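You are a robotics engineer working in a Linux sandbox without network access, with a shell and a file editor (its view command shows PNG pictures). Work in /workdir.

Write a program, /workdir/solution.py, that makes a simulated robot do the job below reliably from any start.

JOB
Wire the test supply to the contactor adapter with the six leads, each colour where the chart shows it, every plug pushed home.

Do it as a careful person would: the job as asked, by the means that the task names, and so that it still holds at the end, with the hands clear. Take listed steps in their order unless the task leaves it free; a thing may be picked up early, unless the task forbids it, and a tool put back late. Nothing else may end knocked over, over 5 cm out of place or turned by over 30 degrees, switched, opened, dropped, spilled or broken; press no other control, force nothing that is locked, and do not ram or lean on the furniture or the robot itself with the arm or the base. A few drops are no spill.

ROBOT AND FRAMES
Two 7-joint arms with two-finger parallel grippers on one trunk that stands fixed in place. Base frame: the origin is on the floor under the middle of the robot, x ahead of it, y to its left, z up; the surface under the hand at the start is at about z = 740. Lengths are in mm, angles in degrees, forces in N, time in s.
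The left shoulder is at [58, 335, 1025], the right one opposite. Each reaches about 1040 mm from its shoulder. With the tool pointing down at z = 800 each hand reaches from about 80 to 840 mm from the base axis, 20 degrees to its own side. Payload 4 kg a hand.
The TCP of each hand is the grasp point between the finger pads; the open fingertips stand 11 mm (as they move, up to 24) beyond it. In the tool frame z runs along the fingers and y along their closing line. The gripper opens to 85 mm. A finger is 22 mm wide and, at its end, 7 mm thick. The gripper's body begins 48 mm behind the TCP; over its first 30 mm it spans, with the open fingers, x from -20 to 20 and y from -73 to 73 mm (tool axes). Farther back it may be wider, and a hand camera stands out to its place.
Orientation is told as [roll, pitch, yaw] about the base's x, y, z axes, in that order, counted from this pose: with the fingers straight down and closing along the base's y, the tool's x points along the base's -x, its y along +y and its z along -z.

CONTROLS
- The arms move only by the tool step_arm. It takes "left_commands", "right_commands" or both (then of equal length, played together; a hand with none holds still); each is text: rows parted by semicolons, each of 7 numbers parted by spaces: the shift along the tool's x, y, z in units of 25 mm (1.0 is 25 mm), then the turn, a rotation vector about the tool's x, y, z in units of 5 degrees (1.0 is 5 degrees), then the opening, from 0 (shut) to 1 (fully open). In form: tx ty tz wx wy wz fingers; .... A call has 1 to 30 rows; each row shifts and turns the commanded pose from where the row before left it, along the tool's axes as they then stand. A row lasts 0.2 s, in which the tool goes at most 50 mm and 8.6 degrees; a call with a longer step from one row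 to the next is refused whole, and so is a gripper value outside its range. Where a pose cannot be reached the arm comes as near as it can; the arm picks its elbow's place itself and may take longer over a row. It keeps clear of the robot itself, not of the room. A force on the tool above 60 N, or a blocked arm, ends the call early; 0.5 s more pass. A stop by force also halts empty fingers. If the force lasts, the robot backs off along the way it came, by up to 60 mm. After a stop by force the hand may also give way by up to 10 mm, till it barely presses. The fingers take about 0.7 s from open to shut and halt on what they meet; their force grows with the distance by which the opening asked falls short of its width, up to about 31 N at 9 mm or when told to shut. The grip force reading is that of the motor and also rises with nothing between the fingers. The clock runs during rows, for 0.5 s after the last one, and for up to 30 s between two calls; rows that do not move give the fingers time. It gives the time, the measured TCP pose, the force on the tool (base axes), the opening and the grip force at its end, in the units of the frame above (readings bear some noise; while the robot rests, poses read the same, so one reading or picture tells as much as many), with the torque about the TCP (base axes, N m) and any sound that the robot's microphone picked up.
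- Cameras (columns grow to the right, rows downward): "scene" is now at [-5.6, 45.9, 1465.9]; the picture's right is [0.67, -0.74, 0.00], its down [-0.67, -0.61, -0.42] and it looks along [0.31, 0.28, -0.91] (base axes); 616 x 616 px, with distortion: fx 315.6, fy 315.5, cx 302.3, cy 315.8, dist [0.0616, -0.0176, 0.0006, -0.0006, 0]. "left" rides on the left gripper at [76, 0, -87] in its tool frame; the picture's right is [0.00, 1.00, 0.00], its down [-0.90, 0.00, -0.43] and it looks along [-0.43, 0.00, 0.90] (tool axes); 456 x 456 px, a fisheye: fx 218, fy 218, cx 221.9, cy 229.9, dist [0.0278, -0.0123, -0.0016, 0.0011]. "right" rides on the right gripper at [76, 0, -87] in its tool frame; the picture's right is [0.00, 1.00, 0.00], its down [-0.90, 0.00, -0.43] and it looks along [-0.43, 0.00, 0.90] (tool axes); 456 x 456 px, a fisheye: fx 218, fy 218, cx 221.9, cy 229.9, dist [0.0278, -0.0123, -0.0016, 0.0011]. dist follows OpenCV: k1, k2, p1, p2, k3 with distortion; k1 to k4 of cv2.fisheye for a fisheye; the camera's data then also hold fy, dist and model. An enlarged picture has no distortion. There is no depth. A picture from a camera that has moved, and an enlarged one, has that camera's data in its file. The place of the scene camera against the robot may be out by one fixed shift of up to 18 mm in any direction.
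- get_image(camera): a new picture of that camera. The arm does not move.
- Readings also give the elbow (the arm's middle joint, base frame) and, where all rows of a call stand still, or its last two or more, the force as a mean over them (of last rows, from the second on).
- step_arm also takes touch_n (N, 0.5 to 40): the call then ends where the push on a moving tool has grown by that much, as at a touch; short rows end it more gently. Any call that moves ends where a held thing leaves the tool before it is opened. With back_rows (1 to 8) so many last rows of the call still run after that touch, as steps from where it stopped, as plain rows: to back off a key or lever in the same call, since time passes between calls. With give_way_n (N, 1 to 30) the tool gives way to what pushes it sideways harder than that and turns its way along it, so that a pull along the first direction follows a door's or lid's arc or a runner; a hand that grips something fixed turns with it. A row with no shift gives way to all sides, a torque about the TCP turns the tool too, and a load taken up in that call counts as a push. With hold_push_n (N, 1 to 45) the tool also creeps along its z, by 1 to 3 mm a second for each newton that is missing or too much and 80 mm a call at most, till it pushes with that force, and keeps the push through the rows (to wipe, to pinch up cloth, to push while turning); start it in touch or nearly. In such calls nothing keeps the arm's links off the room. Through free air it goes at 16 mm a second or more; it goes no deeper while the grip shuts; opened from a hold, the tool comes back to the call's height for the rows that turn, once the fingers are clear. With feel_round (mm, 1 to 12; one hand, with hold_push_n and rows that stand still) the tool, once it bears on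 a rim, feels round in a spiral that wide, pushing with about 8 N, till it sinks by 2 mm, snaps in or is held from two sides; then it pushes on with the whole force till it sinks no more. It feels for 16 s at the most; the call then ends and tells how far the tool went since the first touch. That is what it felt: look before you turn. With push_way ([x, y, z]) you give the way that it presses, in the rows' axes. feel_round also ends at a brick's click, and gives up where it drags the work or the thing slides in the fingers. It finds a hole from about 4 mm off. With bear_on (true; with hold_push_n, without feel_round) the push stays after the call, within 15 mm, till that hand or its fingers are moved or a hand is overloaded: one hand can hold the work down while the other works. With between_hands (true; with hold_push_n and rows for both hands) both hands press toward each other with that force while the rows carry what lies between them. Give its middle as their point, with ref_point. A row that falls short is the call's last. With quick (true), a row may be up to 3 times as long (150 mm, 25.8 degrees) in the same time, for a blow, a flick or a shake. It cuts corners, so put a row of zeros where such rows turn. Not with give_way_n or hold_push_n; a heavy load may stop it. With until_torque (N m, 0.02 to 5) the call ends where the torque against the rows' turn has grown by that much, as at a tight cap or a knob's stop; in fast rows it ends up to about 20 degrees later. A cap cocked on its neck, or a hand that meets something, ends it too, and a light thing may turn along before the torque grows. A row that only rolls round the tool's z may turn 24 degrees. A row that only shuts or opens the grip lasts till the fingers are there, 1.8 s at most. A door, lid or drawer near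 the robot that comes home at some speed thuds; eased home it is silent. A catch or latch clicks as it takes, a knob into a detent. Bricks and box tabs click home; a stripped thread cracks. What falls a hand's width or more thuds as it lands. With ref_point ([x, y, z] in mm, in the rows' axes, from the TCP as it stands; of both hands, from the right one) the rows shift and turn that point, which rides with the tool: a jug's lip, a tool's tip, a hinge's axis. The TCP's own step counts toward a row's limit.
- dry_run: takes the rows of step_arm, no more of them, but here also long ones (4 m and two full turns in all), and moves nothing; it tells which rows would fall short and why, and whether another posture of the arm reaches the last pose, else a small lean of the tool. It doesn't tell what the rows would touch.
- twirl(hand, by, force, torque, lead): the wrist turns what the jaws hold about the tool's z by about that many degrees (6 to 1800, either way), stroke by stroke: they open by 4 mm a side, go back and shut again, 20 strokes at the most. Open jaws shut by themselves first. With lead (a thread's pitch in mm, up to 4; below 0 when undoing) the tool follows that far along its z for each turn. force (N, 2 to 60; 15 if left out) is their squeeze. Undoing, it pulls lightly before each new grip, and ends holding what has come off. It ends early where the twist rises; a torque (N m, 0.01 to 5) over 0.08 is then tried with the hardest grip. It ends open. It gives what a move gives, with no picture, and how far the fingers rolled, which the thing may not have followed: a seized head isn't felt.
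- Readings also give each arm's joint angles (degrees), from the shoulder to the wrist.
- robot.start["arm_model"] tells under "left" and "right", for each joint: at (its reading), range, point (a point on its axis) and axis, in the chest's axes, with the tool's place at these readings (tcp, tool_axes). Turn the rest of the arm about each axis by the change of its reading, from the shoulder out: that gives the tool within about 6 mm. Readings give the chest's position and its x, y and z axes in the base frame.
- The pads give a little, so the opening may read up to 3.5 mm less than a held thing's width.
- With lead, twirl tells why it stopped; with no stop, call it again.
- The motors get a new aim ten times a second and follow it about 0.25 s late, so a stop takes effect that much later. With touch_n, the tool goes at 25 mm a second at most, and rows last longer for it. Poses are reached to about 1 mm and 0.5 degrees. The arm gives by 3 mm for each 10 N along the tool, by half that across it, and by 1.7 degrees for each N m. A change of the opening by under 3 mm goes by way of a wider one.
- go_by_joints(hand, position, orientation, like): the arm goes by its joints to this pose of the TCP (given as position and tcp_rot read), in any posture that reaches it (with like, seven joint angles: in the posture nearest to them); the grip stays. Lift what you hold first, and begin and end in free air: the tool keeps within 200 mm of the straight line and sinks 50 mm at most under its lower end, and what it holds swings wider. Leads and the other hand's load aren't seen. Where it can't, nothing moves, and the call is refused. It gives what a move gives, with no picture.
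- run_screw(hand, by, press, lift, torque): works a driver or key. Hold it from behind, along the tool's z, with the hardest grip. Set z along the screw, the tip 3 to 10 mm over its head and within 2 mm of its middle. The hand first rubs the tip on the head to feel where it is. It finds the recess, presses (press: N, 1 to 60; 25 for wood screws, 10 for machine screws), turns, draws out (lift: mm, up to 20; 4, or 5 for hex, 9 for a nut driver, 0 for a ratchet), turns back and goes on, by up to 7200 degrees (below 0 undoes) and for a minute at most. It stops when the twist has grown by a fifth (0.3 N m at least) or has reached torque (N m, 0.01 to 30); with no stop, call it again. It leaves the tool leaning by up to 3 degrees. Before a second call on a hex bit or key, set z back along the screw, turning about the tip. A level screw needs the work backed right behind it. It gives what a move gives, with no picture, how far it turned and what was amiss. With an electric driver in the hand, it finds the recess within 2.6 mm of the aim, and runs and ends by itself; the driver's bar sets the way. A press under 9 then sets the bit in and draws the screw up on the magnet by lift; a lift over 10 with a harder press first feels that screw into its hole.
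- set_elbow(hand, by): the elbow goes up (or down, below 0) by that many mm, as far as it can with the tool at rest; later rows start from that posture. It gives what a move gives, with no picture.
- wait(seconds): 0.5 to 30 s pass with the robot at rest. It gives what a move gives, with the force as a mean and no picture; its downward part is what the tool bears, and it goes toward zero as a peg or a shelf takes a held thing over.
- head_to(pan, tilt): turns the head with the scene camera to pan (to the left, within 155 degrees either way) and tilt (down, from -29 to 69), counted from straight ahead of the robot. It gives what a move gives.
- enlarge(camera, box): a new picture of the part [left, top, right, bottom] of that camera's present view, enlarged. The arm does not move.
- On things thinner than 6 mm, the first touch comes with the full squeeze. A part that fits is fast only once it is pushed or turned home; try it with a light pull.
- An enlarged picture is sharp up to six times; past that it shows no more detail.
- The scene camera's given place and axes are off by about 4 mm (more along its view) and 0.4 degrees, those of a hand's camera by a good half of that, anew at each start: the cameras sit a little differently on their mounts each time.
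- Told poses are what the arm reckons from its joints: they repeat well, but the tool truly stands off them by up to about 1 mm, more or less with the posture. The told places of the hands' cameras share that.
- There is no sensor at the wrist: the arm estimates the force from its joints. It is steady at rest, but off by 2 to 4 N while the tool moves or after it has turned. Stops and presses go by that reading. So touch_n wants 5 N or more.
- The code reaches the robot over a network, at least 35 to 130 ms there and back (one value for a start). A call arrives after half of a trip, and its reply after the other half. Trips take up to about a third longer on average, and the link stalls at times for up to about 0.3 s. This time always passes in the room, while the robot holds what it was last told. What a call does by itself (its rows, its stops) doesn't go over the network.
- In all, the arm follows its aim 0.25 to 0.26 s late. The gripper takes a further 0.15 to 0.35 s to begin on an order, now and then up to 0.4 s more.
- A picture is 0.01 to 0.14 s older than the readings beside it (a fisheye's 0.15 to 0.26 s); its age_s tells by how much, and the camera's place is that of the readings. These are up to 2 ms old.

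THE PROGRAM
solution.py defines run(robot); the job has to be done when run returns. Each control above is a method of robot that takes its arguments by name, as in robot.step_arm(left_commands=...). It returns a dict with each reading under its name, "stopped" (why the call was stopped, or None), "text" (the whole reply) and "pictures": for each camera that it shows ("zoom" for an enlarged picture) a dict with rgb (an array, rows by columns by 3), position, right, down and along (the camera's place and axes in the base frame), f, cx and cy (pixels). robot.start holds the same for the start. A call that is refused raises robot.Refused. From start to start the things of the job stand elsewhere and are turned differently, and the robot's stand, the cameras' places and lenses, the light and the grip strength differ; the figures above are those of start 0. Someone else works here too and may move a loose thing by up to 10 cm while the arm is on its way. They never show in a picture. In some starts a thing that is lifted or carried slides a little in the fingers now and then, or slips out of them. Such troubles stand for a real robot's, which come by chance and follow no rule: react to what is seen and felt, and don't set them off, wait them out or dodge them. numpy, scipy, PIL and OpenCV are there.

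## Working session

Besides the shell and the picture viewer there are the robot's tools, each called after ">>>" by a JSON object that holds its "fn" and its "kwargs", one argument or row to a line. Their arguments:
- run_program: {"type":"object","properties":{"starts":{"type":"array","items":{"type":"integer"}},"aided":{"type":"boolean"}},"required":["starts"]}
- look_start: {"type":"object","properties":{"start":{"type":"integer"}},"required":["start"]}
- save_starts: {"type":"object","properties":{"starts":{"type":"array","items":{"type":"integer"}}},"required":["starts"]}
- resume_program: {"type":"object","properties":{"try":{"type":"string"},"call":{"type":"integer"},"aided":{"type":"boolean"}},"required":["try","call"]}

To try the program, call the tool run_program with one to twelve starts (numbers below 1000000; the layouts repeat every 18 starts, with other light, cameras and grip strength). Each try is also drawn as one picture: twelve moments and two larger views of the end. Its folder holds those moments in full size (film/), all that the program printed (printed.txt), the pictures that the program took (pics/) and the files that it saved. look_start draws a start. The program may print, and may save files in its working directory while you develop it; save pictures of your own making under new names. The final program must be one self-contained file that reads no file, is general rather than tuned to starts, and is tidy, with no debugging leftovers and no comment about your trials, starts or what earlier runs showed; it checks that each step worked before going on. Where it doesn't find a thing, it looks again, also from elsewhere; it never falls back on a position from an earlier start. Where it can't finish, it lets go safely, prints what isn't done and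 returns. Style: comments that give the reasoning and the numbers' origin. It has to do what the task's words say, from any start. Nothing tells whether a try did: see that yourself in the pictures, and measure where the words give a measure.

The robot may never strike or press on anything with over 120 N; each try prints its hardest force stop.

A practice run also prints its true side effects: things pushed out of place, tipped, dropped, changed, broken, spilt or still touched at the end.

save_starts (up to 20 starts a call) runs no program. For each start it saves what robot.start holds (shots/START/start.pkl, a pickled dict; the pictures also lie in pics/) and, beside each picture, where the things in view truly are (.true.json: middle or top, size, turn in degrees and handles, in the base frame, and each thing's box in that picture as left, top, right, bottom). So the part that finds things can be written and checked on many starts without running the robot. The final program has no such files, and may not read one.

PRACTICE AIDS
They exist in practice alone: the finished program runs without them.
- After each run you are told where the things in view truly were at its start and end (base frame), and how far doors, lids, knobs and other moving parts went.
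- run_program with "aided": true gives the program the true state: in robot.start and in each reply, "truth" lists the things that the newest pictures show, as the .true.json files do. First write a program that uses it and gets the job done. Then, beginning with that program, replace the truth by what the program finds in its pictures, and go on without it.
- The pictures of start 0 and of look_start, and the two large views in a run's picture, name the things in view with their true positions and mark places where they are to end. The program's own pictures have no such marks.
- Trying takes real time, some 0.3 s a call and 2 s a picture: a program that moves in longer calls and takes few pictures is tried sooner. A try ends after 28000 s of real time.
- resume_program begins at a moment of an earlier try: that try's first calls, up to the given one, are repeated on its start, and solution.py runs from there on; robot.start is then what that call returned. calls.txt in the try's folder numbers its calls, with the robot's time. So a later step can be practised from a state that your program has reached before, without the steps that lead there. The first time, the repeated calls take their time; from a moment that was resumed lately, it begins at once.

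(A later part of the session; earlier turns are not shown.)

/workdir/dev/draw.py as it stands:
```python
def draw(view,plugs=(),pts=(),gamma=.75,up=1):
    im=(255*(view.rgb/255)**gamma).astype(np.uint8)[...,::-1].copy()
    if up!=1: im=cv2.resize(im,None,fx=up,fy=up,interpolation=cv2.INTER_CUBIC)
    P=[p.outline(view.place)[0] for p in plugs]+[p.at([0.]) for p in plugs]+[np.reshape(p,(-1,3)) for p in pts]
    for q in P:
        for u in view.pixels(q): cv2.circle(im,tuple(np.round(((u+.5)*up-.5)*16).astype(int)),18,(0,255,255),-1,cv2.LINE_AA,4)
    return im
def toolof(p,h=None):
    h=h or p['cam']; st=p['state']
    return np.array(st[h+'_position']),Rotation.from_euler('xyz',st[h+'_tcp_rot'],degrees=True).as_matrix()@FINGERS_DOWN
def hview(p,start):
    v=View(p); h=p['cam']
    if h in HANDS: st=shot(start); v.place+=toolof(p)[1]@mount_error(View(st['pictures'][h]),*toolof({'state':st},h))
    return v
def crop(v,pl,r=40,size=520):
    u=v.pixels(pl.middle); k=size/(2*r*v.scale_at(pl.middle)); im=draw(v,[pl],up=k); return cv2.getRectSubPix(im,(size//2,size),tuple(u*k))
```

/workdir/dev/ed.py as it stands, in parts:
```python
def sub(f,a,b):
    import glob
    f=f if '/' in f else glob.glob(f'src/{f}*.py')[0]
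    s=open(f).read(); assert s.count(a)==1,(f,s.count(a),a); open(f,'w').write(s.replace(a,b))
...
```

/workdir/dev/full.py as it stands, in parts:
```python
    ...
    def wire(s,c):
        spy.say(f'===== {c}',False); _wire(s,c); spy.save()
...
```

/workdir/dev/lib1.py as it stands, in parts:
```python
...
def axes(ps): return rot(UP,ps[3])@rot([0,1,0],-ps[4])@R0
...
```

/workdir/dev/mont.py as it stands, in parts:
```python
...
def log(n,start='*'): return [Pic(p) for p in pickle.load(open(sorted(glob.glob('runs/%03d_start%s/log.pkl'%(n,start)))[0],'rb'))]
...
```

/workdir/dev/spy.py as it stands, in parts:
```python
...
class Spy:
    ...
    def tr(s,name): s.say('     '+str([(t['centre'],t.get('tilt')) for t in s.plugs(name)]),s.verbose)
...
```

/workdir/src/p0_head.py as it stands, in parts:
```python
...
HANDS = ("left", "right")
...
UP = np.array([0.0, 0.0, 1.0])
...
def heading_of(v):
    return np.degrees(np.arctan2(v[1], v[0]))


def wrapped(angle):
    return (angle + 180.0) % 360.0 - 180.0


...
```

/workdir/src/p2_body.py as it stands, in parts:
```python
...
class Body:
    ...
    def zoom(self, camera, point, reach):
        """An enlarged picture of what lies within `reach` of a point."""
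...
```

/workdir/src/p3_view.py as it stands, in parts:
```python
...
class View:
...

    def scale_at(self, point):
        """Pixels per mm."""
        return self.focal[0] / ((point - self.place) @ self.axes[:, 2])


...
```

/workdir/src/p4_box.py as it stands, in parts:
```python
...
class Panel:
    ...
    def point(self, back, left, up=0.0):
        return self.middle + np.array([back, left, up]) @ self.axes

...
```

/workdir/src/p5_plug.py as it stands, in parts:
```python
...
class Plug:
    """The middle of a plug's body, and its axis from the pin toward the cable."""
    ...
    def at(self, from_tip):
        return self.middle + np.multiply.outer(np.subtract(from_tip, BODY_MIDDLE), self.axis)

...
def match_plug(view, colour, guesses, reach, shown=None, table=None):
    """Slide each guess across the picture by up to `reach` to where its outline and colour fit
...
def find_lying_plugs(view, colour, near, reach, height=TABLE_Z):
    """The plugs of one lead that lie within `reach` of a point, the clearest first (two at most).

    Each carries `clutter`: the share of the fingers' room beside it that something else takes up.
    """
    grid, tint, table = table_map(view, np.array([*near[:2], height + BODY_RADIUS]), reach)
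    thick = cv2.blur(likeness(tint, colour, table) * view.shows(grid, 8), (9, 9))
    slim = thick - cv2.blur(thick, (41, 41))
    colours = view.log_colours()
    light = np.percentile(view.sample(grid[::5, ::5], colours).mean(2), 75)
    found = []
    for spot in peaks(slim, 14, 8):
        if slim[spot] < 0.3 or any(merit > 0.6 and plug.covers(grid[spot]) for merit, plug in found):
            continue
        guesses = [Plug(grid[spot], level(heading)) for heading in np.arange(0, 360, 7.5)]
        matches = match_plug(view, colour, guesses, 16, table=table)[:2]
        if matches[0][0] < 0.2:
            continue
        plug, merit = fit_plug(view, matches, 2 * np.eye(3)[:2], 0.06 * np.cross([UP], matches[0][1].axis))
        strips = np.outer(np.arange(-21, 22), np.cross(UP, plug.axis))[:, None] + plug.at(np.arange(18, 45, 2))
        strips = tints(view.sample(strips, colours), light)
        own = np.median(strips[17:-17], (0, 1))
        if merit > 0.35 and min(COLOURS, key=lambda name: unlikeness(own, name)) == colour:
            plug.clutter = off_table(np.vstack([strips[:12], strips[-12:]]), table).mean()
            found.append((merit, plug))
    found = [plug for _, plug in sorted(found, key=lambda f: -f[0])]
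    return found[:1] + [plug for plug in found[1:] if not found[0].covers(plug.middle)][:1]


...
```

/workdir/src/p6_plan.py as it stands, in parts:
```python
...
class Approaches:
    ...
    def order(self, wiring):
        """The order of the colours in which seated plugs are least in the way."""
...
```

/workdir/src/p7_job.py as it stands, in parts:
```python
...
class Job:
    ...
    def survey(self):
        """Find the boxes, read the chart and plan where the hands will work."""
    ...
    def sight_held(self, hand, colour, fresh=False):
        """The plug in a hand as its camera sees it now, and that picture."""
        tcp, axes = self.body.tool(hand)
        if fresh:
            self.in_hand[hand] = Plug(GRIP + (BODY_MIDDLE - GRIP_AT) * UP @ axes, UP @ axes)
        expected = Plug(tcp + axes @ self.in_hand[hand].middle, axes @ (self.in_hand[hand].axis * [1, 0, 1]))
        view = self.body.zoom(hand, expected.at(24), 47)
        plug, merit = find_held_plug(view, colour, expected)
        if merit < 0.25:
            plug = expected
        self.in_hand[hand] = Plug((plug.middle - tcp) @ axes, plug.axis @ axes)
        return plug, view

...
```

```bash
cd /workdir && for f in dev/ed.py dev/env.py dev/spy.py dev/full.py dev/few.py dev/e14.py dev/mk.sh dev/mont.py dev/a11.py dev/mocks.sh; do echo "### $f"; cat $f; done
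```

```text
### dev/ed.py
def sub(f,a,b):
    import glob
    f=f if '/' in f else glob.glob(f'src/{f}*.py')[0]
    s=open(f).read(); assert s.count(a)==1,(f,s.count(a),a); open(f,'w').write(s.replace(a,b))
def between(f,a,z,b):
    """replace from a up to (not including) z"""
    import glob
    f=f if '/' in f else glob.glob(f'src/{f}*.py')[0]
    s=open(f).read(); assert s.count(a)==1,(f,s.count(a),a); i=s.index(a); j=s.index(z,i+len(a)) if z else len(s); open(f,'w').write(s[:i]+b+s[j:])
### dev/env.py
import pickle,time,glob,json,sys
for f in sorted(glob.glob('src/p*.py')): exec(compile(open(f).read(),f,'exec'))
sys.path.insert(0,'dev')
from mont import mont,log
np.set_printoptions(precision=1,suppress=True,linewidth=220)
def shot(s): return pickle.load(open(f'shots/{s}/start.pkl','rb'))
exec(open('dev/draw.py').read())
### dev/spy.py
import pickle,time,sys
class Spy:
    """development only: logs calls and pictures"""
    def __init__(s,robot,verbose=True):
        s.r=robot; s.start=robot.start; s.Refused=robot.Refused; s.log=[]; s.t0=time.time(); s.last=robot.start; s.truth=robot.start.get('truth'); s.f=open('trace.txt','w'); s.n=0; s.verbose=verbose
    def __getattr__(s,name):
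        def call(**kw):
            fr=sys._getframe(1); tags=[]
            while fr and len(tags)<2:
                if fr.f_code.co_name not in('play','glide','zoom','snap','<genexpr>','<listcomp>','call'): tags.append(fr.f_code.co_name)
                fr=fr.f_back
            s.n+=1
            r=getattr(s.r,name)(**kw); s.truth=r.get('truth',s.truth)
            line=f"#{s.n} [{time.time()-s.t0:.0f}|{r.get('time',s.last['time'])}] {name[:5]} {'<'.join(tags)}"
            if 'left_position' in r:
                s.last=r
                for h in('left','right'):
                    if h+'_commands' in kw or kw.get('hand')==h:
                        line+=f" | {h[0]} {r[h+'_position']} {np.round(r[h+'_tcp_rot'][1:]).astype(int).tolist()} F{r[h+'_force']} w{r[h+'_gripper_width']} q{np.round(r[h+'_joint angles']).astype(int).tolist()}".replace(', ',',')
                known=('time','left_','right_','chest','head','left joints allow','right joints allow')
                line+=''.join(' !! '+l[:160] for l in r['text'].split('\n') if not l.startswith(known))
            for c,p in r.get('pictures',{}).items():
                p=dict(p); p.update(tag=tags[0],cam=kw.get('camera'),truth=r.get('truth'),state={k:v for k,v in s.last.items() if k not in('pictures','text','truth','arm_model')}); line+=f' pic{len(s.log)}'
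                p['png']=cv2.imencode('.png',p.pop('rgb'))[1]; s.log.append(p)
            s.say(line,s.verbose); return r
        return call
    def say(s,line,show=True):
        print(line,file=s.f,flush=True)
        if show: print(line)
    def plugs(s,name): return [t for t in s.truth or [] if t['name']==name+' plug']
    def tr(s,name): s.say('     '+str([(t['centre'],t.get('tilt')) for t in s.plugs(name)]),s.verbose)
    def save(s): pickle.dump(s.log,open('log.pkl','wb'))
### dev/full.py
_run=run
def run(robot):
    global print
    import builtins,traceback
    spy=Spy(robot,False); globals()['SPY']=spy
    def say(*a,**k):
        if 'file' in k: return builtins.print(*a,**k)
        builtins.print(f'#{spy.n}',*a); builtins.print('>>>',*a,file=spy.f,flush=True)
    print=say
    def logged(name,show):
        f=globals()[name]
        def g(*a,**k):
            r=f(*a,**k)
            with np.printoptions(precision=2,suppress=True): spy.say('      '+name+' '+show(r,*a),False)
            return r
        globals()[name]=g
    def tru(c,p):
        T=[np.array(t['centre']) for t in spy.plugs(c)]
        return f' off {min((p.at(29)-t for t in T),key=np.linalg.norm).round(1)}' if T else ''
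    logged('find_hanging_plug',lambda r,v,c,e,reach:f'{c} {r[0].middle.round(1)} ax {r[0].axis} merit {r[1]:.2f} vs expected {(r[0].middle-e).round(1)}'+tru(c,r[0]))
    logged('find_held_plug',lambda r,v,c,e:f'{c} {r[0].middle.round(1)} ax {r[0].axis} merit {r[1]:.2f} vs expected {(r[0].middle-e.middle).round(1)}'+tru(c,r[0]))
    logged('find_lying_plugs',lambda r,v,c,*a:c+' '+'; '.join(f'{p.middle.round(1)} hd {heading_of(p.axis):.0f} cl {p.clutter:.2f}'+tru(c,p) for p in r))
    logged('fit_panel',lambda r,v,p,reach:f'{r[0].middle.round(1)} hd {r[0].heading:.1f} rings {r[1]:.1f} moved {(r[0].middle-p.middle).round(1)}')
    _wire=Job.wire
    def wire(s,c):
        spy.say(f'===== {c}',False); _wire(s,c); spy.save()
    Job.wire=wire
    try: MAIN(spy)
    except Exception: print(traceback.format_exc()[-1500:])
    finally: spy.save()
def MAIN(robot):
    _run(robot)
### dev/few.py
MISHAPS=3
### dev/e14.py
def MAIN(robot):
    job=Job(robot); job.survey(); order=job.approaches.order(job.wiring); print(job.wiring,order)
    try:
        for c in order[:2]: job.wire(c)
    finally: job.body.zoom('scene',job.bench.middle,200)
### dev/mk.sh
#!/bin/bash
# dev build: parts + spy + experiment
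cd /workdir; cat src/p*.py dev/spy.py "$@" > solution.py; python3 -m py_compile solution.py
### dev/mont.py
import sys,pickle,cv2,numpy as np,glob
def mont(ims,cols=4,size=456,out='tmp/a.png',labels=None):
    t=[]
    for k,i in enumerate(ims):
        f=size/max(i.shape[:2]); i=cv2.resize(i,None,fx=f,fy=f,interpolation=cv2.INTER_AREA)
        o=np.zeros((size,size,3),np.uint8); o[:min(size,i.shape[0]),:min(size,i.shape[1])]=i[:size,:size]
        cv2.putText(o,str(labels[k]) if labels else str(k),(4,16),0,0.5,(0,255,255),1,cv2.LINE_AA); t.append(o)
    while len(t)%cols: t.append(np.zeros_like(t[0]))
    cv2.imwrite(out,np.vstack([np.hstack(t[i:i+cols]) for i in range(0,len(t),cols)]))
class Pic(dict):
    def __missing__(s,k):
        if k!='rgb': raise KeyError(k)
        return cv2.imdecode(s['png'],1)
def log(n,start='*'): return [Pic(p) for p in pickle.load(open(sorted(glob.glob('runs/%03d_start%s/log.pkl'%(n,start)))[0],'rb'))]
if __name__=='__main__':
    a=sys.argv[1].split('_')
    L=log(int(a[0]),*a[1:])
    idx=eval(sys.argv[2]) if len(sys.argv)>2 and sys.argv[2] else range(len(L))
    if isinstance(idx,str): idx=[i for i,p in enumerate(L) if idx in p['tag']]
    mont([L[i]['rgb'][...,::-1].copy() for i in idx],int(sys.argv[3]) if len(sys.argv)>3 else 4,int(sys.argv[4]) if len(sys.argv)>4 else 456,labels=[f"{i} {L[i]['tag']} {L[i].get('cam','')}" for i in idx])
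### dev/a11.py
src=open('src/p5_plug.py').read().replace("        if merit > ","        if min(COLOURS, key=lambda name: unlikeness(own, name)) == colour: OWN.append((merit,matches[0][0],plug))\n        if merit > ")
exec(open('dev/env.py').read()); exec(src)
R={c:([],[]) for c in COLOURS}
def test(p,s):
    global OWN
    v=hview(p,s); ray=v.axes@[*((len(v.rgb)/2-v.centre)/v.focal),1]; near=v.place+ray*(746-v.place[2])/ray[2]
    T=[x for cam in('scene','left','right') for t in [json.load(open(f'shots/{s}/pics/000_{cam}.true.json'))] for x in (t if isinstance(t,list) else t['things'])]
    for c in COLOURS:
        OWN=[]; r=find_lying_plugs(v,c,near,200 if p['cam']=='scene' else 140)
        for me,sc,pl in OWN:
            ok=any(np.linalg.norm(pl.middle-t['centre'])<22 for t in T if t['name']==c+' plug') if c!='black' else me>.45
            R[c][not ok].append(f'{100*sc:.0f}/{100*me/sc**.5:.0f}')
for i in (2,3,4): test(log(17)[i],2)
for i in (5,23,25,26): test(log(18)[i],2)
for s in (0,13,17):
    for p in log(12,s)[3:6]: test(p,s)
for c in R: print(c,'TRUE',*sorted(R[c][0])[:14]); print('   FALSE',*sorted(R[c][1])[::-1][:14])
### dev/mocks.sh
#!/bin/bash
cd /workdir; export OMP_NUM_THREADS=1 OPENBLAS_NUM_THREADS=1
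(timeout 570 python3 dev/mock.py "list($1)[::2]" $2 > tmp/m1.txt 2>&1 &  timeout 570 python3 dev/mock.py "list($1)[1::2]" $2 > tmp/m2.txt 2>&1; wait); cat tmp/m1.txt tmp/m2.txt | uniq | sed 's/<wire//g; s/catch_free_plug/cfp/g; s/move_both/mb/g' | tr -d "'" | cut -c1-360
```

```bash
cd /workdir && time python3 dev/a11.py; cat dev/mock.py
```

```text
red TRUE 34/9 40/36 43/28 59/93 59/97 60/86 61/92 62/55 62/97 63/95 63/96 63/97 64/79 64/85
   FALSE 57/95 41/49 33/21 27/13 21/27
green TRUE 40/56 50/91 50/97 52/99 54/91 54/94 56/54 57/55 57/92 57/95 57/98 58/99 60/96 61/55
   FALSE 52/95 52/88 32/6 29/45 29/41 29/38 29/38 27/29 27/18 26/29 24/34 24/30 24/30 24/29
blue TRUE 34/20 41/59 45/59 45/59 55/96 55/96 56/86 57/80 57/83 57/98 58/92 59/97 59/97 64/96
   FALSE 41/35 41/30 32/29 31/29 27/56 27/46 26/56 26/55 26/50 26/49 26/47 26/43 26/36 26/32
brown TRUE 46/63 59/99 61/56 61/89 61/93 61/93 61/98 62/96 62/97 63/92 63/93 63/94 63/96 63/99
   FALSE 30/35 30/34 30/32 29/42 24/28 20/25
grey TRUE 52/79 52/84 53/84 55/33 56/38 56/80 56/81 56/84 57/35 57/36 59/37 59/49 59/80 61/40
   FALSE 65/78 36/48 36/36 35/49 35/28 34/49 34/13 33/43 33/43 33/33 33/31 31/55 31/45 30/48
black TRUE 54/99 57/86 58/87 60/73 60/95 61/86 61/93 62/85 64/92 64/97 65/88 68/68
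   FALSE 63/49 59/46 32/50 32/26 31/40 30/41 30/23 29/42 28/26 27/53 27/42 27/36 27/14 27/11
"""kinematic mock: runs Job with stubbed vision on the saved layouts"""
exec(open('dev/env.py').read())
import os
def layout(s):
    f=f'tmp/layout{s}.pkl'
    if not os.path.exists(f):
        st=shot(s); T={}
        for cam in('scene','left','right'):
            t=json.load(open(f'shots/{s}/pics/000_{cam}.true.json')); t=t if isinstance(t,list) else t.get('things',t)
            for x in t: T[(x['name'],tuple(x.get('centre',[0])))]=x
        PM={0:((540,433),(546,272)),3:((531,381),(541,222)),14:((525,69),(531,-84)),16:((558,66),(558,-87)),11:((624,69),(639,-81)),13:((638,74),(639,-79)),1:((753,63),(640,-46)),2:((753,-66),(645,-185)),4:((750,-75),(640,-186)),5:((711,-102),(602,-223)),7:((717,-108),(615,-228)),8:((756,-81),(645,-192)),9:((708,-39),(588,-140)),10:((729,-48),(615,-144)),12:((722,-183),(612,-292)),17:((762,-142),(641,-248))}
        if s not in PM:
            c=spot_panels(View(st['pictures']['scene'])); a=c[0]; b=min(c[1:],key=lambda p:abs(np.linalg.norm(p.middle-a.middle)-155)+3*abs(a.local(p.middle)[0]))
            PM[s]=sorted([a.middle[:2],b.middle[:2]],key=lambda m:-m[1]); print(s,PM[s])
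        u=0 if s in(0,3,11,13,14,16) else -45
        pan=[([*m,785.],u) for m in PM[s]]
        plugs={c:[(np.array(x['centre'])-2*level(x['yaw']+90.),-level(x['yaw']+90.)) for x in T.values() if x['name']==c+' plug'] for c in COLOURS}
        for c in COLOURS:
            if len(plugs[c])<2:
                m=np.array([x['centre'] for x in T.values() if x['name']==c+' lead'][0]); m[2]=746.5
                plugs[c]=[(m+105*level(float(u))+k*level(u+90.),-level(float(u))) for k in(22,-22)]
        pickle.dump((pan,plugs),open(f,'wb'))
    return pickle.load(open(f,'rb'))
class Mock:
    class Refused(Exception): pass
    def __init__(s,n):
        s.start=shot(n); s.r=dict(s.start); chest=np.array(s.start['chest position'])
        s.arms={h:Arm(s.start['arm_model'][h],chest) for h in HANDS}; s.q={h:np.radians([s.start[h+'_joint angles']]) for h in HANDS}
        s.cmd={h:toolof({'state':s.start},h) for h in HANDS}; s.t=0; s.w={h:85. for h in HANDS}; s.worst={}; s.job=None; s.nj=0; s.pics=0; s.ev=[]; s.hook=None
        for h in HANDS: s.q[h]=s.arms[h].follow(s.q[h],s.p5(*s.cmd[h]),8)[0]
    def p5(s,tcp,ax):
        hd=heading_of(ax[:,1])-90; return pose(tcp+ax@GRIP,hd,np.degrees(np.arctan2(ax[:,2]@level(hd),-ax[2,2])))
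    def tag(s):
        f=sys._getframe(1); t=[]
        while f:
            if isinstance(f.f_locals.get('self'),Job): t.append(f.f_code.co_name+(':'+f.f_locals['colour'] if f.f_code.co_name=='wire' else ''))
            f=f.f_back
        return '<'.join(t)
    def audit(s,hands):
        B={h:s.arms[h].balls(s.q[h])[0] for h in HANDS}; vals={'arms':gap_between(*B.values())}; tag=s.tag()
        for h in hands:
            vals['-strain']=min(vals.get('-strain',0),-s.arms[h].strain(s.q[h])[0]); vals['mast']=min(vals.get('mast',999),gap_between(B[h],s.arms[h].mast))
            if s.job and s.job.bench and not tag.startswith(('press','plug_in','pull_out')) and s.cmd[h][0][2]>780: vals['room']=min(vals.get('room',999),s.job.bench.gap(B[h][6:],s.job.filled))
        if s.job and len(s.job.body.holds)==2: vals['-span']=-np.linalg.norm(s.p5(*s.cmd['left'])[:3]-s.p5(*s.cmd['right'])[:3])
        for k,v in vals.items():
            if v<s.worst.get(k,(1e9,))[0]: s.worst[k]=(round(float(v),1),tag)
    def reply(s,text='',stopped=None):
        r=dict(s.r,text=text,stopped=stopped,time=s.t)
        for h in HANDS:
            r[h+'_position']=s.cmd[h][0].tolist(); r[h+'_tcp_rot']=Rotation.from_matrix(s.cmd[h][1]@FINGERS_DOWN).as_euler('xyz',degrees=True).tolist()
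            r[h+'_joint angles']=np.degrees(s.q[h][0]).tolist(); r[h+'_gripper_width']=s.w[h]
        return r
    def step_arm(s,**kw):
        rows={h:np.array([[float(v) for v in r.split()] for r in kw[h+'_commands'].split(';')]) for h in HANDS if h+'_commands' in kw}; text=''
        n=len(next(iter(rows.values()))); assert n<=30
        for i in range(n):
            for h,R in rows.items():
                assert np.linalg.norm(R[i,:3])*25<=50 and np.linalg.norm(R[i,3:6])*5<=8.6
                p,a=s.cmd[h]; s.cmd[h]=(p+a@R[i,:3]*25,a@Rotation.from_rotvec(R[i,3:6]*5,degrees=True).as_matrix())
                s.w[h]=R[i,6]*85 if R[i,6]>0 else (13. if s.w[h]>1 else 0.)
                mid=s.p5(p,a); mid=mid+change_between(mid,s.p5(*s.cmd[h]))/2
                s.q[h],_=s.arms[h].follow(s.q[h],mid,2); s.q[h],short=s.arms[h].follow(s.q[h],s.p5(*s.cmd[h]),4)
                if short[0]>3: s.ev.append('SHORT '+s.tag())
            if any(np.abs(R[i,:6]).max()>0 for R in rows.values()): s.audit(rows)
            s.t+=.2
            if s.hook and s.hook(s): s.t+=.6; return s.reply('','stopped: slip')
        s.t+=.6
        if s.tag().startswith('press') and any(s.p5(*s.cmd[h])[2]<785+27 for h in rows): text='heard: snap'
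        return s.reply(text)
    def go_by_joints(s,hand,position,orientation,like):
        q1=np.radians([like]); q0=s.q[hand]; s.nj+=1; s.t+=.7+np.degrees(np.abs(q1-q0).max())/20
        if s.job.body.holds.get(hand): s.ev.append(f'joints-holding {np.degrees(np.abs(q1-q0).max()):.0f} '+s.tag())
        for q in np.linspace(q0,q1,15):
            s.q[hand]=q; t,a=s.arms[hand].forward(q)[:2]; s.cmd[hand]=(t[0],a[0]); s.audit([hand])
        s.cmd[hand]=(np.array(position),Rotation.from_euler('xyz',orientation,degrees=True).as_matrix()@FINGERS_DOWN)
        return s.reply()
    def wait(s,seconds): s.t+=seconds; return s.reply()
    def head_to(s,**k): return s.reply()
    def get_image(s,camera): s.pics+=1; return {'pictures':{camera:s.start['pictures'][camera]}}
    def enlarge(s,camera,box): s.pics+=1; return {'pictures':{'zoom':s.start['pictures'][camera]}}
_reach=Body.reach
def reach_dbg(self,hand,goal,then=(),*a,**k):
    try: return _reach(self,hand,goal,then,*a,**k)
    except NoWay:
        arm=self.arms[hand]; q=arm.postures(goal); own=[float(arm.easiest(p)[0]) for p in [goal,*then]]
        tr=arm.track(q,path_through([goal,*then]))[1][-1].min() if len(q) else None
        self.robot.ev.append(f"NOWAY {self.robot.tag()} {hand} from {self.aim[hand]} to {goal} q{np.degrees(self.joints(hand))[0].round()} static {np.array(own)} tracked {tr} straight {self.cost_of([{hand:goal}]):.1f} strain {arm.track(self.joints(hand),path_through([self.aim[hand],goal]))[1][-1]}"); raise
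Body.reach=reach_dbg
_prep=Body.prepare
def prep_dbg(self,*moves):
    try: return _prep(self,*moves)
    except NoWay:
        self.robot.ev.append(f"NOPREP {self.robot.tag()} {self.cost_of(moves):.0f} "+' '.join(f"{h} {self.aim[h]}>{moves[-1][h]} q{np.degrees(self.joints(h))[0].round()} {self.arms[h].track(self.joints(h),path_through([self.aim[h]]+[m[h] for m in moves]))[1][-1]}" for h in moves[0])); raise
Body.prepare=prep_dbg
def play(n,hook=None,jitter=0):
    pan,plugs=layout(n); G=globals(); rng=np.random.default_rng(jitter); d=np.r_[rng.uniform(-15,15,2),0]*(jitter>0)
    pan=[(np.array(m)+d,u) for m,u in pan]
    G['spot_panels']=lambda v:[Panel(*pan[0])]; G['find_panels']=lambda v,n:[Panel(*p) for p in pan]
    G['read_chart']=lambda v,b:{'left':['brown','black','grey','blue','green','red'],'right':['brown','grey','black','green','blue','red']}
    def lying(v,c,near,reach,height=740):
        P=[Plug(p[0]+d,p[1]) for p in plugs[c] if np.abs(p[0]-near)[:2].max()<reach]
        for p in P: p.clutter=rng.uniform(0,.1)*(jitter>0)
        return P
    G['find_lying_plugs']=lying; G['find_hanging_plug']=lambda v,c,e,r:(Plug(e,UP),.7); G['find_held_plug']=lambda v,c,e:(e,.6); G['fit_panel']=lambda v,p,r:(p,6); G['mount_error']=lambda *a:np.zeros(3)
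    m=Mock(n); m.hook=hook; j=Job(m); m.job=j; t0=time.time(); order=(); fail=0
    try:
        j.survey(); order=j.approaches.order(j.wiring)
        for c in order: j.wire(c)
    except Trouble as e: print('  FAIL',e); fail=1
    print(n,f'{time.time()-t0:.0f}s cpu, sim {m.t:.0f}, joints {m.nj}, pics {m.pics}',' '.join(c[:4] for c in order),j.bench.local(j.station)[:2],[(round(t.catching[3]-j.bench.heading),round(t.holding[FLAT][3]-j.bench.heading)) for t in j.stances.values()],list(j.approaches.rolls.values()))
    W={k:v for k,v in m.worst.items() if v[0]<{'arms':25,'-strain':-5,'mast':30,'room':8,'-span':-312}[k]}; W and print('    ',W)
    if m.ev: E=list(dict.fromkeys(m.ev));  [print('    ',e) for e in [e for e in E if e[0]!='j' and (fail or not e.startswith('NOWAY travel<catch'))][:2]]
    return j,m
if __name__=='__main__':
    for n in eval(sys.argv[1]): layout(n)
    for n in eval(sys.argv[1]): play(n,jitter=int(sys.argv[2]) if len(sys.argv)>2 else 0); sys.stdout.flush()
real	1m6.772s
user	1m2.494s
sys	0m4.098s
```

```bash
cd /workdir && python3 - <<'E'
exec(open('dev/ed.py').read())
sub('p5','''0.06 * np.cross([UP], matches[0][1].axis))
''','''0.06 * np.cross([UP], matches[0][1].axis))
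        merit = max(merit, matches[0][0] - 0.1)      # in a soft picture a grey plug has hardly a sharp edge
''')
E
cat > dev/a14.py <<'E'
exec(open('dev/env.py').read())
L=log(18)
for i,p in enumerate(L):
    if i<22: continue
    v=hview(p,2); ray=v.axes@[*((len(v.rgb)/2-v.centre)/v.focal),1]; near=v.place+ray*(746-v.place[2])/ray[2]
    T=[t for t in p['truth'] or [] if t['name']=='grey plug']
    r=find_lying_plugs(v,'grey',near,200 if p['cam']=='scene' else 140)
    print(i,p['tag'],p['cam'],[(x.at(29).round(1).tolist(),round(heading_of(x.axis))) for x in r],[(t['centre'],round(wrapped(t['yaw']-90))) for t in T])
E
python3 dev/a14.py; sed 's/ q\[[^]]*\]//g; s/step_ //; s/find_//; s/_plug//' runs/018_start2/trace.txt | grep -v enlar | cut -c1-190 | sed -n 28,85p
```

```text
22 find_lead scene [([667.1, 67.7, 740.3], 156), ([685.7, 108.7, 739.5], 156)] [([671.0, 103.0, 746.0], 156), ([654.0, 63.0, 746.0], 156)]
23 pick_up left [([670.3, 103.5, 740.9], 156), ([652.1, 62.1, 741.5], 158)] [([671.0, 103.0, 746.0], 156), ([654.0, 63.0, 746.0], 156)]
24 find_lead scene [([667.7, 67.6, 739.9], 156), ([685.3, 108.8, 739.9], 156)] [([671.0, 103.0, 746.0], 156), ([654.0, 63.0, 746.0], 156)]
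25 pick_up left [([652.2, 63.0, 741.8], 158), ([670.4, 104.4, 741.1], 155)] [([671.0, 103.0, 746.0], 156), ([654.0, 63.0, 746.0], 156)]
26 pick_up left [([650.1, 61.6, 741.9], 157), ([668.3, 102.6, 741.9], 155)] [([671.0, 103.0, 746.0], 156), ([654.0, 63.0, 746.0], 156)]
27 find_lead scene [([674.1, 106.6, 753.1], 156), ([667.6, 67.7, 739.9], 156)] [([671.0, 103.0, 746.0], 156), ([654.0, 63.0, 746.0], 156)]
28 pick_up left [([669.9, 102.7, 741.8], 158), ([651.6, 61.3, 741.8], 158)] [([671.0, 103.0, 746.0], 156), ([654.0, 63.0, 746.0], 156)]
29 MAIN scene [] [([671.0, 103.0, 746.0], 156), ([654.0, 63.0, 746.0], 156)]
#28 [164|68.9] set_fingers<let_go | r [596.6,-43.3,822.2] [-40,-23] F[0.9,-2.4,0.1] w36.0
      hanging black [600.5 -35.1 807.3] ax [0.01 0.18 0.98] merit 0.46 vs expected [-17.3  17.4   4.3]
#30 [171|70.7] catch<take_anew | r [593.2,-30.4,826.4] [-40,-23] F[1.6,-4.1,-0.6] w36.0
      hanging black [594.6 -23.3 806. ] ax [0.01 0.15 0.99] merit 0.45 vs expected [-6.1 10.2 -1.1]
#32 [176|72.5] catch<take_anew | r [588.8,-24.0,826.6] [-40,-23] F[2.4,-3.3,0.0] w36.0
      hanging black [595.3 -23.9 805.9] ax [0.02 0.16 0.99] merit 0.52 vs expected [-2.4  3.9 -0.7]
#34 [180|74.2] catch<take_anew | r [588.9,-22.2,825.6] [-40,-22] F[2.5,-2.9,-3.3] w36.0
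      hanging black [596.2 -24.  805.6] ax [0.04 0.15 0.99] merit 0.54 vs expected [-0.7  2.  -0.7]
#36 [186|75.8] set_fingers<grip | r [589.0,-22.2,825.7] [-40,-22] F[2.6,-3.2,-3.2] w13.2
      held black [594.6 -24.5 805. ] ax [-0.05  0.02  1.  ] merit 0.47 vs expected [-2.7  1.3 -1. ]
#38 [195|77.9] carry<carry_over | l [645.6,55.5,974.5] [-22,-73] F[-2.0,1.4,-0.8] w12.8 | r [516.3,-78.3,976.1] [-22,-23] F[1.9,-0.3,-2.6] w13.2
#39 [204|80.6] carry<carry_over | l [750.9,-44.2,962.2] [-29,-63] F[-2.2,-0.7,-0.9] w12.8 | r [614.9,-202.6,964.9] [-15,-69] F[1.5,-0.8,0.0] w13.2
      fit_panel [ 634.7 -188.7  784.2] hd -45.2 rings 6.0 moved [-10.7  -2.7  -0.8]
#41 [213|82.4] connect<wire | r [619.5,-227.2,870.8] [-40,-69] F[1.6,-2.3,1.1] w13.2
      held black [ 621.6 -234.1  850.1] ax [-0.02  0.05  1.  ] merit 0.52 vs expected [-0.1 -1.2  0. ]
      fit_panel [ 636.  -190.7  783.7] hd -45.2 rings 0.9 moved [ 1.3 -2.1 -0.5]
#43 [220|84.1] line_up<plug_in | r [620.1,-228.2,839.9] [-40,-69] F[2.1,-1.8,1.6] w13.2
      held black [ 622.5 -235.4  819.1] ax [-0.01  0.01  1.  ] merit 0.58 vs expected [ 0.1 -0.4 -0.1]
      fit_panel [ 635.3 -188.9  785.5] hd -45.7 rings 1.9 moved [ 0.7 -0.2  1.3]
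#45 [224|85.3] line_up<plug_in | r [620.3,-228.2,841.5] [-40,-69] F[2.4,-2.9,0.5] w13.2
#46 [228|86.6] nudge<press | r [619.9,-228.2,833.0] [-40,-69] F[0.4,-1.6,4.3] w13.2
#47 [230|87.4] nudge<press | r [619.8,-228.3,833.0] [-40,-69] F[0.9,-2.4,1.1] w13.2
#48 [235|89.1] nudge<press | r [619.9,-228.0,823.2] [-41,-70] F[-3.2,-3.2,17.9] w13.2 !! heard: snap
#49 [239|89.9] nudge<press | r [620.0,-228.2,823.3] [-40,-69] F[2.4,-2.3,2.2] w13.2
#50 [242|91.2] set_fingers<let_go | r [620.0,-228.2,823.2] [-40,-69] F[2.3,-2.5,0.2] w22.8
#51 [245|92.4] nudge<plug_in | r [610.2,-201.2,858.4] [-40,-69] F[1.5,-0.8,-0.3] w22.8
#52 [248|93.5] withdraw<rest | r [600.8,-178.8,923.7] [-40,-69] F[1.2,-2.9,-1.6] w22.8
#53 [267|99.6] reach<rest | r [336.4,-568.7,1183.8] [0,140] F[0.2,-1.3,-0.4] w22.8
      fit_panel [742.2 -74.  784.3] hd -41.4 rings 6.0 moved [-9.1 -5.  -0.7]
#55 [275|101.2] connect<wire | l [754.8,-82.6,870.2] [-40,-53] F[-0.3,2.0,-2.6] w12.8
      held black [758.6 -85.8 851.3] ax [-0.03  0.03  1.  ] merit 0.44 vs expected [-1.1  1.9  0.5]
      fit_panel [742.4 -72.7 784.9] hd -41.4 rings 1.7 moved [0.2 1.3 0.6]
#57 [281|102.8] line_up<plug_in | l [755.5,-86.3,837.7] [-40,-53] F[0.0,0.8,-1.6] w12.8
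      held black [759.9 -90.7 819.2] ax [ 0.02 -0.05  1.  ] merit 0.55 vs expected [ 0.6 -1.2  0.4]
      fit_panel [742.  -74.1 784.5] hd -41.5 rings 2.9 moved [-0.2 -0.1  0.2]
#59 [287|104.0] line_up<plug_in | l [757.6,-88.5,838.0] [-40,-53] F[-0.1,0.6,-2.1] w12.8
      held black [762.1 -92.7 819.4] ax [ 0.06 -0.09  0.99] merit 0.48 vs expected [ 0.1  0.2 -0. ]
      fit_panel [742.3 -73.5 784.7] hd -41.5 rings 2.9 moved [0.3 0.6 0.2]
#61 [292|105.3] line_up<plug_in | l [755.5,-84.2,837.9] [-46,-53] F[0.1,0.9,-3.1] w12.8
      held black [761.5 -91.3 819.1] ax [-0.08  0.1   0.99] merit 0.51 vs expected [ 0.5 -1.3 -1. ]
      fit_panel [742.1 -74.  784.5] hd -41.5 rings 2.8 moved [-0.2 -0.5 -0.2]
#63 [297|106.6] line_up<plug_in | l [755.8,-86.4,839.1] [-39,-54] F[-0.7,0.2,-2.1] w12.8
#64 [301|107.7] nudge<press | l [756.7,-87.5,831.4] [-39,-54] F[0.9,0.3,-1.2] w12.8
#65 [304|108.6] nudge<press | l [756.6,-87.4,831.3] [-40,-54] F[2.8,-1.2,-3.2] w12.8
#66 [311|110.2] nudge<press | l [756.7,-87.1,819.6] [-40,-54] F[-2.0,0.1,5.7] w12.8 !! heard: snap
#67 [313|111.0] nudge<press | l [756.8,-87.2,819.6] [-39,-54] F[2.2,-1.4,-3.3] w12.8
#68 [318|112.7] set_fingers<let_go | l [756.7,-87.2,819.4] [-40,-54] F[-1.7,0.5,-2.9] w23.2
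#69 [320|113.9] nudge<plug_in | l [738.9,-62.3,855.1] [-39,-54] F[0.1,0.6,-1.9] w23.2
#70 [321|115.0] withdraw<rest | l [724.0,-44.2,920.8] [-39,-54] F[-1.3,2.2,-3.6] w23.2
#71 [328|120.3] reach<rest | l [417.6,331.0,1181.9] [0,179] F[-1.7,-0.1,-1.6] w23.2
===== grey
      lyings grey [683.4 109.4 739.9] hd 156 cl 0.05 off [14.3  5.6 -6.1]; [672.1 107.6 752.8] hd 157 cl 0.05 off [3.  3.8 6.7]
#73 [336|125.1] reach<travel | l [672.2,107.7,902.3] [0,157] F[-2.5,0.3,-0.7] w23.2
      lyings grey 
>>> grey lead: the grey plug is not where it was seen
#75 [342|127.4] withdraw<rest | l [671.6,107.9,971.7] [0,157] F[-2.1,0.1,-2.2] w23.2
#76 [347|130.7] reach<rest | l [417.8,330.5,1182.3] [0,179] F[-2.2,0.2,-1.8] w23.2
      lyings grey [683.6 109.6 739.5] hd 156 cl 0.06 off [14.4  5.8 -6.5]; [654.9  67.3 752.7] hd 157 cl 0.04 off [2.8 3.5 6.7]
```

```bash
cd /workdir && python3 - <<'E'
exec(open('dev/ed.py').read())
sub('p3','''    def scale_at(self, point):''','''    def onto(self, point, height):
        """Where the line of sight through a point comes to this height."""
        return self.place + (point - self.place) * (height - self.place[2]) / (point[2] - self.place[2])

    def scale_at(self, point):''')
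sub('p5','''        matches = match_plug(view, colour, guesses, 16, table=table)[:2]
''','''        matches = [(score, Plug(view.onto(plug.middle, grid[spot][2]), plug.axis))
                   for score, plug in match_plug(view, colour, guesses, 16, table=table)[:2]]
''')
sub('p7','''        if merit < 0.25:
            plug = expected
''','''        # One picture gives the lean toward the camera only to about 3 degrees, so it is averaged.
        plug = Plug(plug.middle, plug.axis + expected.axis * (not fresh)) if merit > 0.25 else expected
''')
E
python3 dev/a14.py; cat > dev/e14.py <<'E'
def MAIN(robot):
    job=Job(robot); job.survey(); order=job.approaches.order(job.wiring); print(order)
    try:
        for c in order: job.wire(c); job.body.zoom('scene',job.bench.middle,170)
    finally:
        for h in HANDS: job.body.zoom('scene',job.bench.panels[h].middle,85)
E
dev/mk.sh dev/full.py dev/few.py dev/e14.py
```

```text
22 find_lead scene [([661.9, 67.1, 746.5], 156), ([679.6, 107.7, 746.5], 156)] [([671.0, 103.0, 746.0], 156), ([654.0, 63.0, 746.0], 156)]
23 pick_up left [([673.7, 102.3, 746.5], 156), ([653.5, 62.6, 746.5], 158)] [([671.0, 103.0, 746.0], 156), ([654.0, 63.0, 746.0], 156)]
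24 find_lead scene [([662.1, 67.0, 746.5], 156), ([679.5, 107.8, 746.5], 156)] [([671.0, 103.0, 746.0], 156), ([654.0, 63.0, 746.0], 156)]
25 pick_up left [([653.1, 62.4, 746.5], 158), ([673.0, 102.5, 746.5], 156)] [([671.0, 103.0, 746.0], 156), ([654.0, 63.0, 746.0], 156)]
26 pick_up left [([651.9, 62.2, 746.5], 156), ([669.8, 102.4, 746.5], 156)] [([671.0, 103.0, 746.0], 156), ([654.0, 63.0, 746.0], 156)]
27 find_lead scene [([679.8, 107.6, 746.5], 156), ([662.1, 67.0, 746.5], 156)] [([671.0, 103.0, 746.0], 156), ([654.0, 63.0, 746.0], 156)]
28 pick_up left [([670.9, 102.3, 746.5], 158), ([652.9, 61.7, 746.5], 158)] [([671.0, 103.0, 746.0], 156), ([654.0, 63.0, 746.0], 156)]
29 MAIN scene [] [([671.0, 103.0, 746.0], 156), ([654.0, 63.0, 746.0], 156)]
```

>>> {"fn": "run_program", "kwargs": {
  "starts": [2],
  "aided": true
}}

```text
start 2: the program ran to its end; ended at 45 s after 22 calls; force stops 0; side effects: black test lead b is still touched; picture: runs/019_start2/film.png
truly, at the start (base frame, mm): red lead middle [703.0, 245.0, 743.0]; red plug middle [779.0, 166.0, 746.0], turned -148.0 degrees; red plug middle [742.0, 143.0, 746.0], turned -148.0 degrees; grey lead middle [564.0, 126.0, 743.0]; grey plug middle [671.0, 103.0, 746.0], turned -114.0 degrees; grey plug middle [654.0, 63.0, 746.0], turned -114.0 degrees; green lead middle [545.0, 51.0, 743.0]; green plug middle [639.0, -6.0, 746.0], turned -133.0 degrees; green plug middle [609.0, -38.0, 746.0], turned -133.0 degrees; brown lead middle [462.0, 2.0, 743.0]; brown plug middle [554.0, -58.0, 746.0], turned -134.0 degrees; brown plug middle [523.0, -89.0, 746.0], turned -134.0 degrees; blue lead middle [400.0, -52.0, 743.0]; blue plug middle [486.0, -120.0, 746.0], turned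 -139.0 degrees; blue plug middle [453.0, -148.0, 746.0], turned -139.0 degrees; black lead middle [388.0, -142.0, 743.0]
truly, at the end (base frame, mm): red lead middle [703.0, 245.0, 743.0]; red plug middle [779.0, 166.0, 746.0], turned -148.0 degrees; red plug middle [742.0, 143.0, 746.0], turned -148.0 degrees; grey lead middle [564.0, 126.0, 743.0]; grey plug middle [671.0, 103.0, 746.0], turned -114.0 degrees; grey plug middle [654.0, 63.0, 746.0], turned -114.0 degrees; green lead middle [545.0, 51.0, 743.0]; green plug middle [639.0, -6.0, 746.0], turned -133.0 degrees; green plug middle [609.0, -38.0, 746.0], turned -133.0 degrees; brown lead middle [462.0, 2.0, 743.0]; brown plug middle [554.0, -58.0, 746.0], turned -134.0 degrees; brown plug middle [523.0, -89.0, 746.0], turned -134.0 degrees; blue lead middle [400.0, -52.0, 743.0]; blue plug middle [486.0, -120.0, 746.0], turned -139.0 degrees; blue plug middle [453.0, -148.0, 746.0], turned -139.0 degrees; black lead middle [377.0, -154.0, 788.0]
#4 ('black', 'grey', 'brown', 'red', 'green', 'blue')
#16 black lead: the right arm refused a move: it found no way there; nothing moved
#20 black lead: the arms have no free way to their goals
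#20 black lead: the arms have no free way to their goals
#22 Traceback (most recent call last):
  File "solution.py", line 1744, in run
    try: MAIN(spy)
         ~~~~^^^^^
  File "solution.py", line 1753, in MAIN
    for c in order: job.wire(c); job.body.zoom('scene',job.bench.middle,170)
                    ~~~~~~~~^^^
  File "solution.py", line 1742, in wire
    spy.say(f'===== {c}',False); _wire(s,c); spy.save()
                                 ~~~~~^^^^^
  File "solution.py", line 1674, in wire
    raise Trouble(f"the {colour} lead could not be wired")
<run_path>.Trouble: the black lead could not be wired
```

```bash
cd /workdir && cat > dev/tr.sh <<'E'
#!/bin/bash
# tr.sh RUN [q]
f=$(ls /workdir/runs/$1*/trace.txt | head -1)
if [ "$2" = q ]; then sed 's/step_ //; s/find_//; s/_plug//' $f | grep -v enlar | cut -c1-260; else sed 's/ q\[[^]]*\]//g; s/step_ //; s/find_//; s/_plug//' $f | grep -v enlar | cut -c1-190; fi
E
chmod +x dev/tr.sh; dev/tr.sh 019 q; cat runs/019_start2/calls.txt | cut -c1-260 | sed -n 14,22p; dev/tr.sh 018 q | sed -n 1,28p
```

```text
#1 [10|8.9] go_by by_joints<reach | r [315.0,-629.0,1183.7] [0,131] F[2.4,3.2,2.2] w85.2 q[-28,12,29,69,-6,101,7]
#2 [17|15.8] reach<rest | l [419.8,330.0,1183.5] [0,179] F[-1.0,-0.1,-1.4] w85.2 q[-8,7,-10,74,1,99,-1]
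>>> ('black', 'grey', 'brown', 'red', 'green', 'blue')
===== black
#5 [31|21.6] reach<rest | r [336.1,-567.8,1183.9] [0,140] F[0.8,2.6,0.1] w85.2 q[-21,7,24,74,-3,99,4]
      lyings black 
      lyings black [ 415.1 -247.6  746.5] hd 112 cl 0.04; [ 456.1 -230.8  746.5] hd 112 cl 0.05
#8 [44|27.6] reach<travel | r [414.7,-246.9,896.1] [0,112] F[1.4,1.7,0.6] w23.2 q[16,19,3,115,-2,46,-79]
      lyings black [ 404.8 -248.3  746.5] hd 112 cl 0.00; [ 445.6 -231.9  746.5] hd 112 cl 0.01
#10 [49|29.6] reach<travel | r [404.2,-248.5,810.5] [0,112] F[1.7,3.0,1.6] w23.2 q[15,28,3,122,-3,29,-78]
      lyings black [ 404.5 -248.   746.5] hd 112 cl 0.01; [ 445.4 -231.7  746.5] hd 112 cl 0.01
#12 [53|31.3] pick_up<wire | r [405.2,-247.8,782.3] [0,112] F[1.1,2.0,1.4] w23.2 q[15,33,3,123,-4,24,-78]
#13 [55|32.8] pick_up<wire | r [405.9,-247.6,766.9] [0,112] F[-0.1,-0.1,1.0] w23.2 q[15,35,2,124,-4,21,-77]
#14 [57|34.0] set_fingers<grip | r [405.8,-247.6,766.8] [0,112] F[0.5,0.0,0.8] w12.4 q[15,35,2,124,-4,21,-77]
#15 [62|35.6] nudge<pick_up | r [405.0,-248.6,877.0] [0,112] F[-1.5,-0.7,-2.2] w12.4 q[17,20,5,118,-2,42,-78]
>>> black lead: the right arm refused a move: it found no way there; nothing moved
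#17 [69|38.5] go_by by_joints<swing_elbow | r [404.6,-247.7,876.2] [0,112] F[-2.6,-0.7,-2.3] w12.4 q[37,21,30,119,-16,43,-64]
#18 [76|40.4] go_by by_joints<swing_elbow | r [404.3,-247.8,875.9] [0,112] F[-1.7,0.7,-0.1] w12.4 q[54,28,56,119,-31,49,-48]
#19 [82|42.3] go_by by_joints<swing_elbow | r [404.9,-247.9,875.9] [0,112] F[-1.7,1.3,0.9] w12.4 q[65,40,79,120,-46,61,-31]
#20 [85|43.7] go_by by_joints<swing_elbow | r [404.2,-248.0,875.8] [0,112] F[-2.0,-0.5,0.0] w12.4 q[67,51,91,120,-54,72,-21]
>>> black lead: the arms have no free way to their goals
>>> black lead: the arms have no free way to their goals
>>> Traceback (most recent call last):
  File "solution.py", line 1744, in run
    try: MAIN(spy)
         ~~~~^^^^^
  File "solution.py", line 1753, in MAIN
    for c in order: job.wire(c); job.body.zoom('scene',job.bench.middle,170)
                    ~~~~~~~~^^^
  File "solution.py", line 1742, in wire
    spy.say(f'===== {c}',False); _wire(s,c); spy.save()
                                 ~~~~~^^^^^
  File "solution.py", line 1674, in wire
    raise Trouble(f"the {colour} lead could not be wired")
<run_path>.Trouble: the black lead could not be wired

14 34.0 s step_arm
15 35.6 s step_arm
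16 38.5 s go_by_joints
17 40.4 s go_by_joints
18 42.3 s go_by_joints
19 43.7 s go_by_joints
20 44.6 s enlarge
21 44.7 s enlarge
#1 [11|9.0] go_by by_joints<reach | r [315.6,-628.8,1183.8] [0,131] F[2.6,3.1,2.8] w85.2 q[-29,12,28,69,-6,101,6]
#2 [20|15.7] reach<rest | l [420.2,330.3,1183.8] [0,179] F[-0.2,-0.4,-0.9] w85.2 q[-8,7,-10,74,1,99,0]
>>> {'left': ['brown', 'black', 'grey', 'blue', 'green', 'red'], 'right': ['brown', 'grey', 'black', 'green', 'blue', 'red']} ('black', 'grey', 'brown', 'red', 'green', 'blue')
===== black
#5 [34|21.5] reach<rest | r [336.4,-567.1,1183.7] [0,140] F[-0.5,0.6,-0.5] w85.2 q[-21,7,23,74,-3,99,4]
      lyings black 
      lyings black [ 416.7 -248.7  743.4] hd 112 cl 0.05; [ 457.5 -231.5  744.1] hd 112 cl 0.06
#8 [46|27.3] reach<travel | r [416.0,-248.4,892.2] [0,112] F[-0.9,1.7,1.4] w23.2 q[17,20,6,115,-3,46,-78]
      lyings black [ 405.4 -248.9  750. ] hd 112 cl 0.00; [ 445.8 -233.2  751.2] hd 112 cl 0.01
#10 [51|29.4] reach<travel | r [405.2,-249.6,815.0] [0,112] F[-0.7,2.0,0.5] w23.2 q[16,28,4,122,-4,30,-76]
      lyings black [ 403.6 -246.6  742.4] hd 112 cl 0.00; [ 445.1 -227.1  740.4] hd 112 cl 0.02
#12 [54|31.2] pick_up<wire | r [404.2,-246.1,777.5] [0,112] F[1.0,1.9,1.9] w23.2 q[16,33,4,124,-6,23,-76]
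#13 [56|32.6] pick_up<wire | r [404.1,-246.5,763.8] [0,112] F[-0.5,-0.1,5.8] w23.2 q[16,35,3,124,-6,21,-76]
#14 [60|34.3] set_fingers<grip | r [404.0,-246.5,764.1] [0,112] F[-1.8,-0.7,7.6] w12.4 q[16,35,4,124,-6,21,-76]
#15 [64|35.9] nudge<pick_up | r [404.0,-245.8,871.9] [0,112] F[-1.5,-0.2,-1.2] w12.4 q[19,20,7,119,-4,41,-78]
#16 [90|45.4] go_by by_joints<reach | r [382.7,-225.1,1037.8] [-30,-23] F[-0.3,-2.2,-2.8] w12.4 q[-52,16,-108,120,49,67,81]
#17 [103|49.6] nudge<pick_up | r [382.6,-225.2,1127.4] [-30,-23] F[1.2,-1.0,-4.1] w12.4 q[-58,19,-121,106,47,85,88]
#18 [115|53.6] pick_up<wire | r [544.4,-21.2,1128.5] [-30,-23] F[0.5,-1.7,-3.3] w12.4 q[19,37,-61,63,62,96,90]
#19 [120|55.0] set_fingers<catch_free | l [419.9,330.1,1183.7] [0,179] F[-1.8,-0.2,-2.7] w55.2 q[-8,7,-10,74,1,99,0]
#20 [135|59.7] reach<travel | l [606.4,-12.7,857.8] [-40,-73] F[-1.4,0.7,-3.4] w55.2 q[10,46,-12,92,-52,30,-81]
      hanging black [608.7 -58.2 804. ] ax [ 0.05 -0.08  1.  ] merit 0.62 vs expected [-9.2 -5.7  1. ]
#22 [141|61.6] catch<catch_free | l [606.1,-50.3,823.0] [-40,-73] F[-1.6,1.4,-3.3] w55.2 q[12,51,-15,90,-55,25,-79]
      hanging black [610.5 -57.  803.8] ax [0.02 0.02 1.  ] merit 0.57 vs expected [ 1.4  2.  -0.1]
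#24 [146|63.5] set_fingers<grip | l [606.2,-50.1,823.3] [-40,-73] F[-2.1,1.7,-3.6] w13.2 q[12,51,-15,90,-55,25,-79]
      held black [609.  -56.6 803.9] ax [-0.01  0.03  1.  ] merit 0.50 vs expected [0.2 2.2 0.3]
#26 [154|65.8] carry<take_anew | l [645.6,55.7,974.1] [-22,-73] F[-0.8,0.3,-3.4] w13.2 q[22,40,11,66,-29,65,-111] | r [516.2,-79.5,973.7] [-22,-23] F[1.5,-1.4,-0.9] w12.4 q[3,40,-64,91,60,76,78]
#27 [161|67.6] carry<take_anew | l [595.3,17.3,1111.0] [-18,-73] F[-0.6,0.3,-3.2] w13.2 q[30,35,14,50,-23,86,-126] | r [596.6,-43.5,822.1] [-40,-23] F[1.1,-2.4,-0.4] w12.4 q[21,57,-44,93,90,70,52]
#28 [164|68.9] set_fingers<let_go | r [596.6,-43.3,822.2] [-40,-23] F[0.9,-2.4,0.1] w36.0 q[21,57,-44,93,90,70,52]
```

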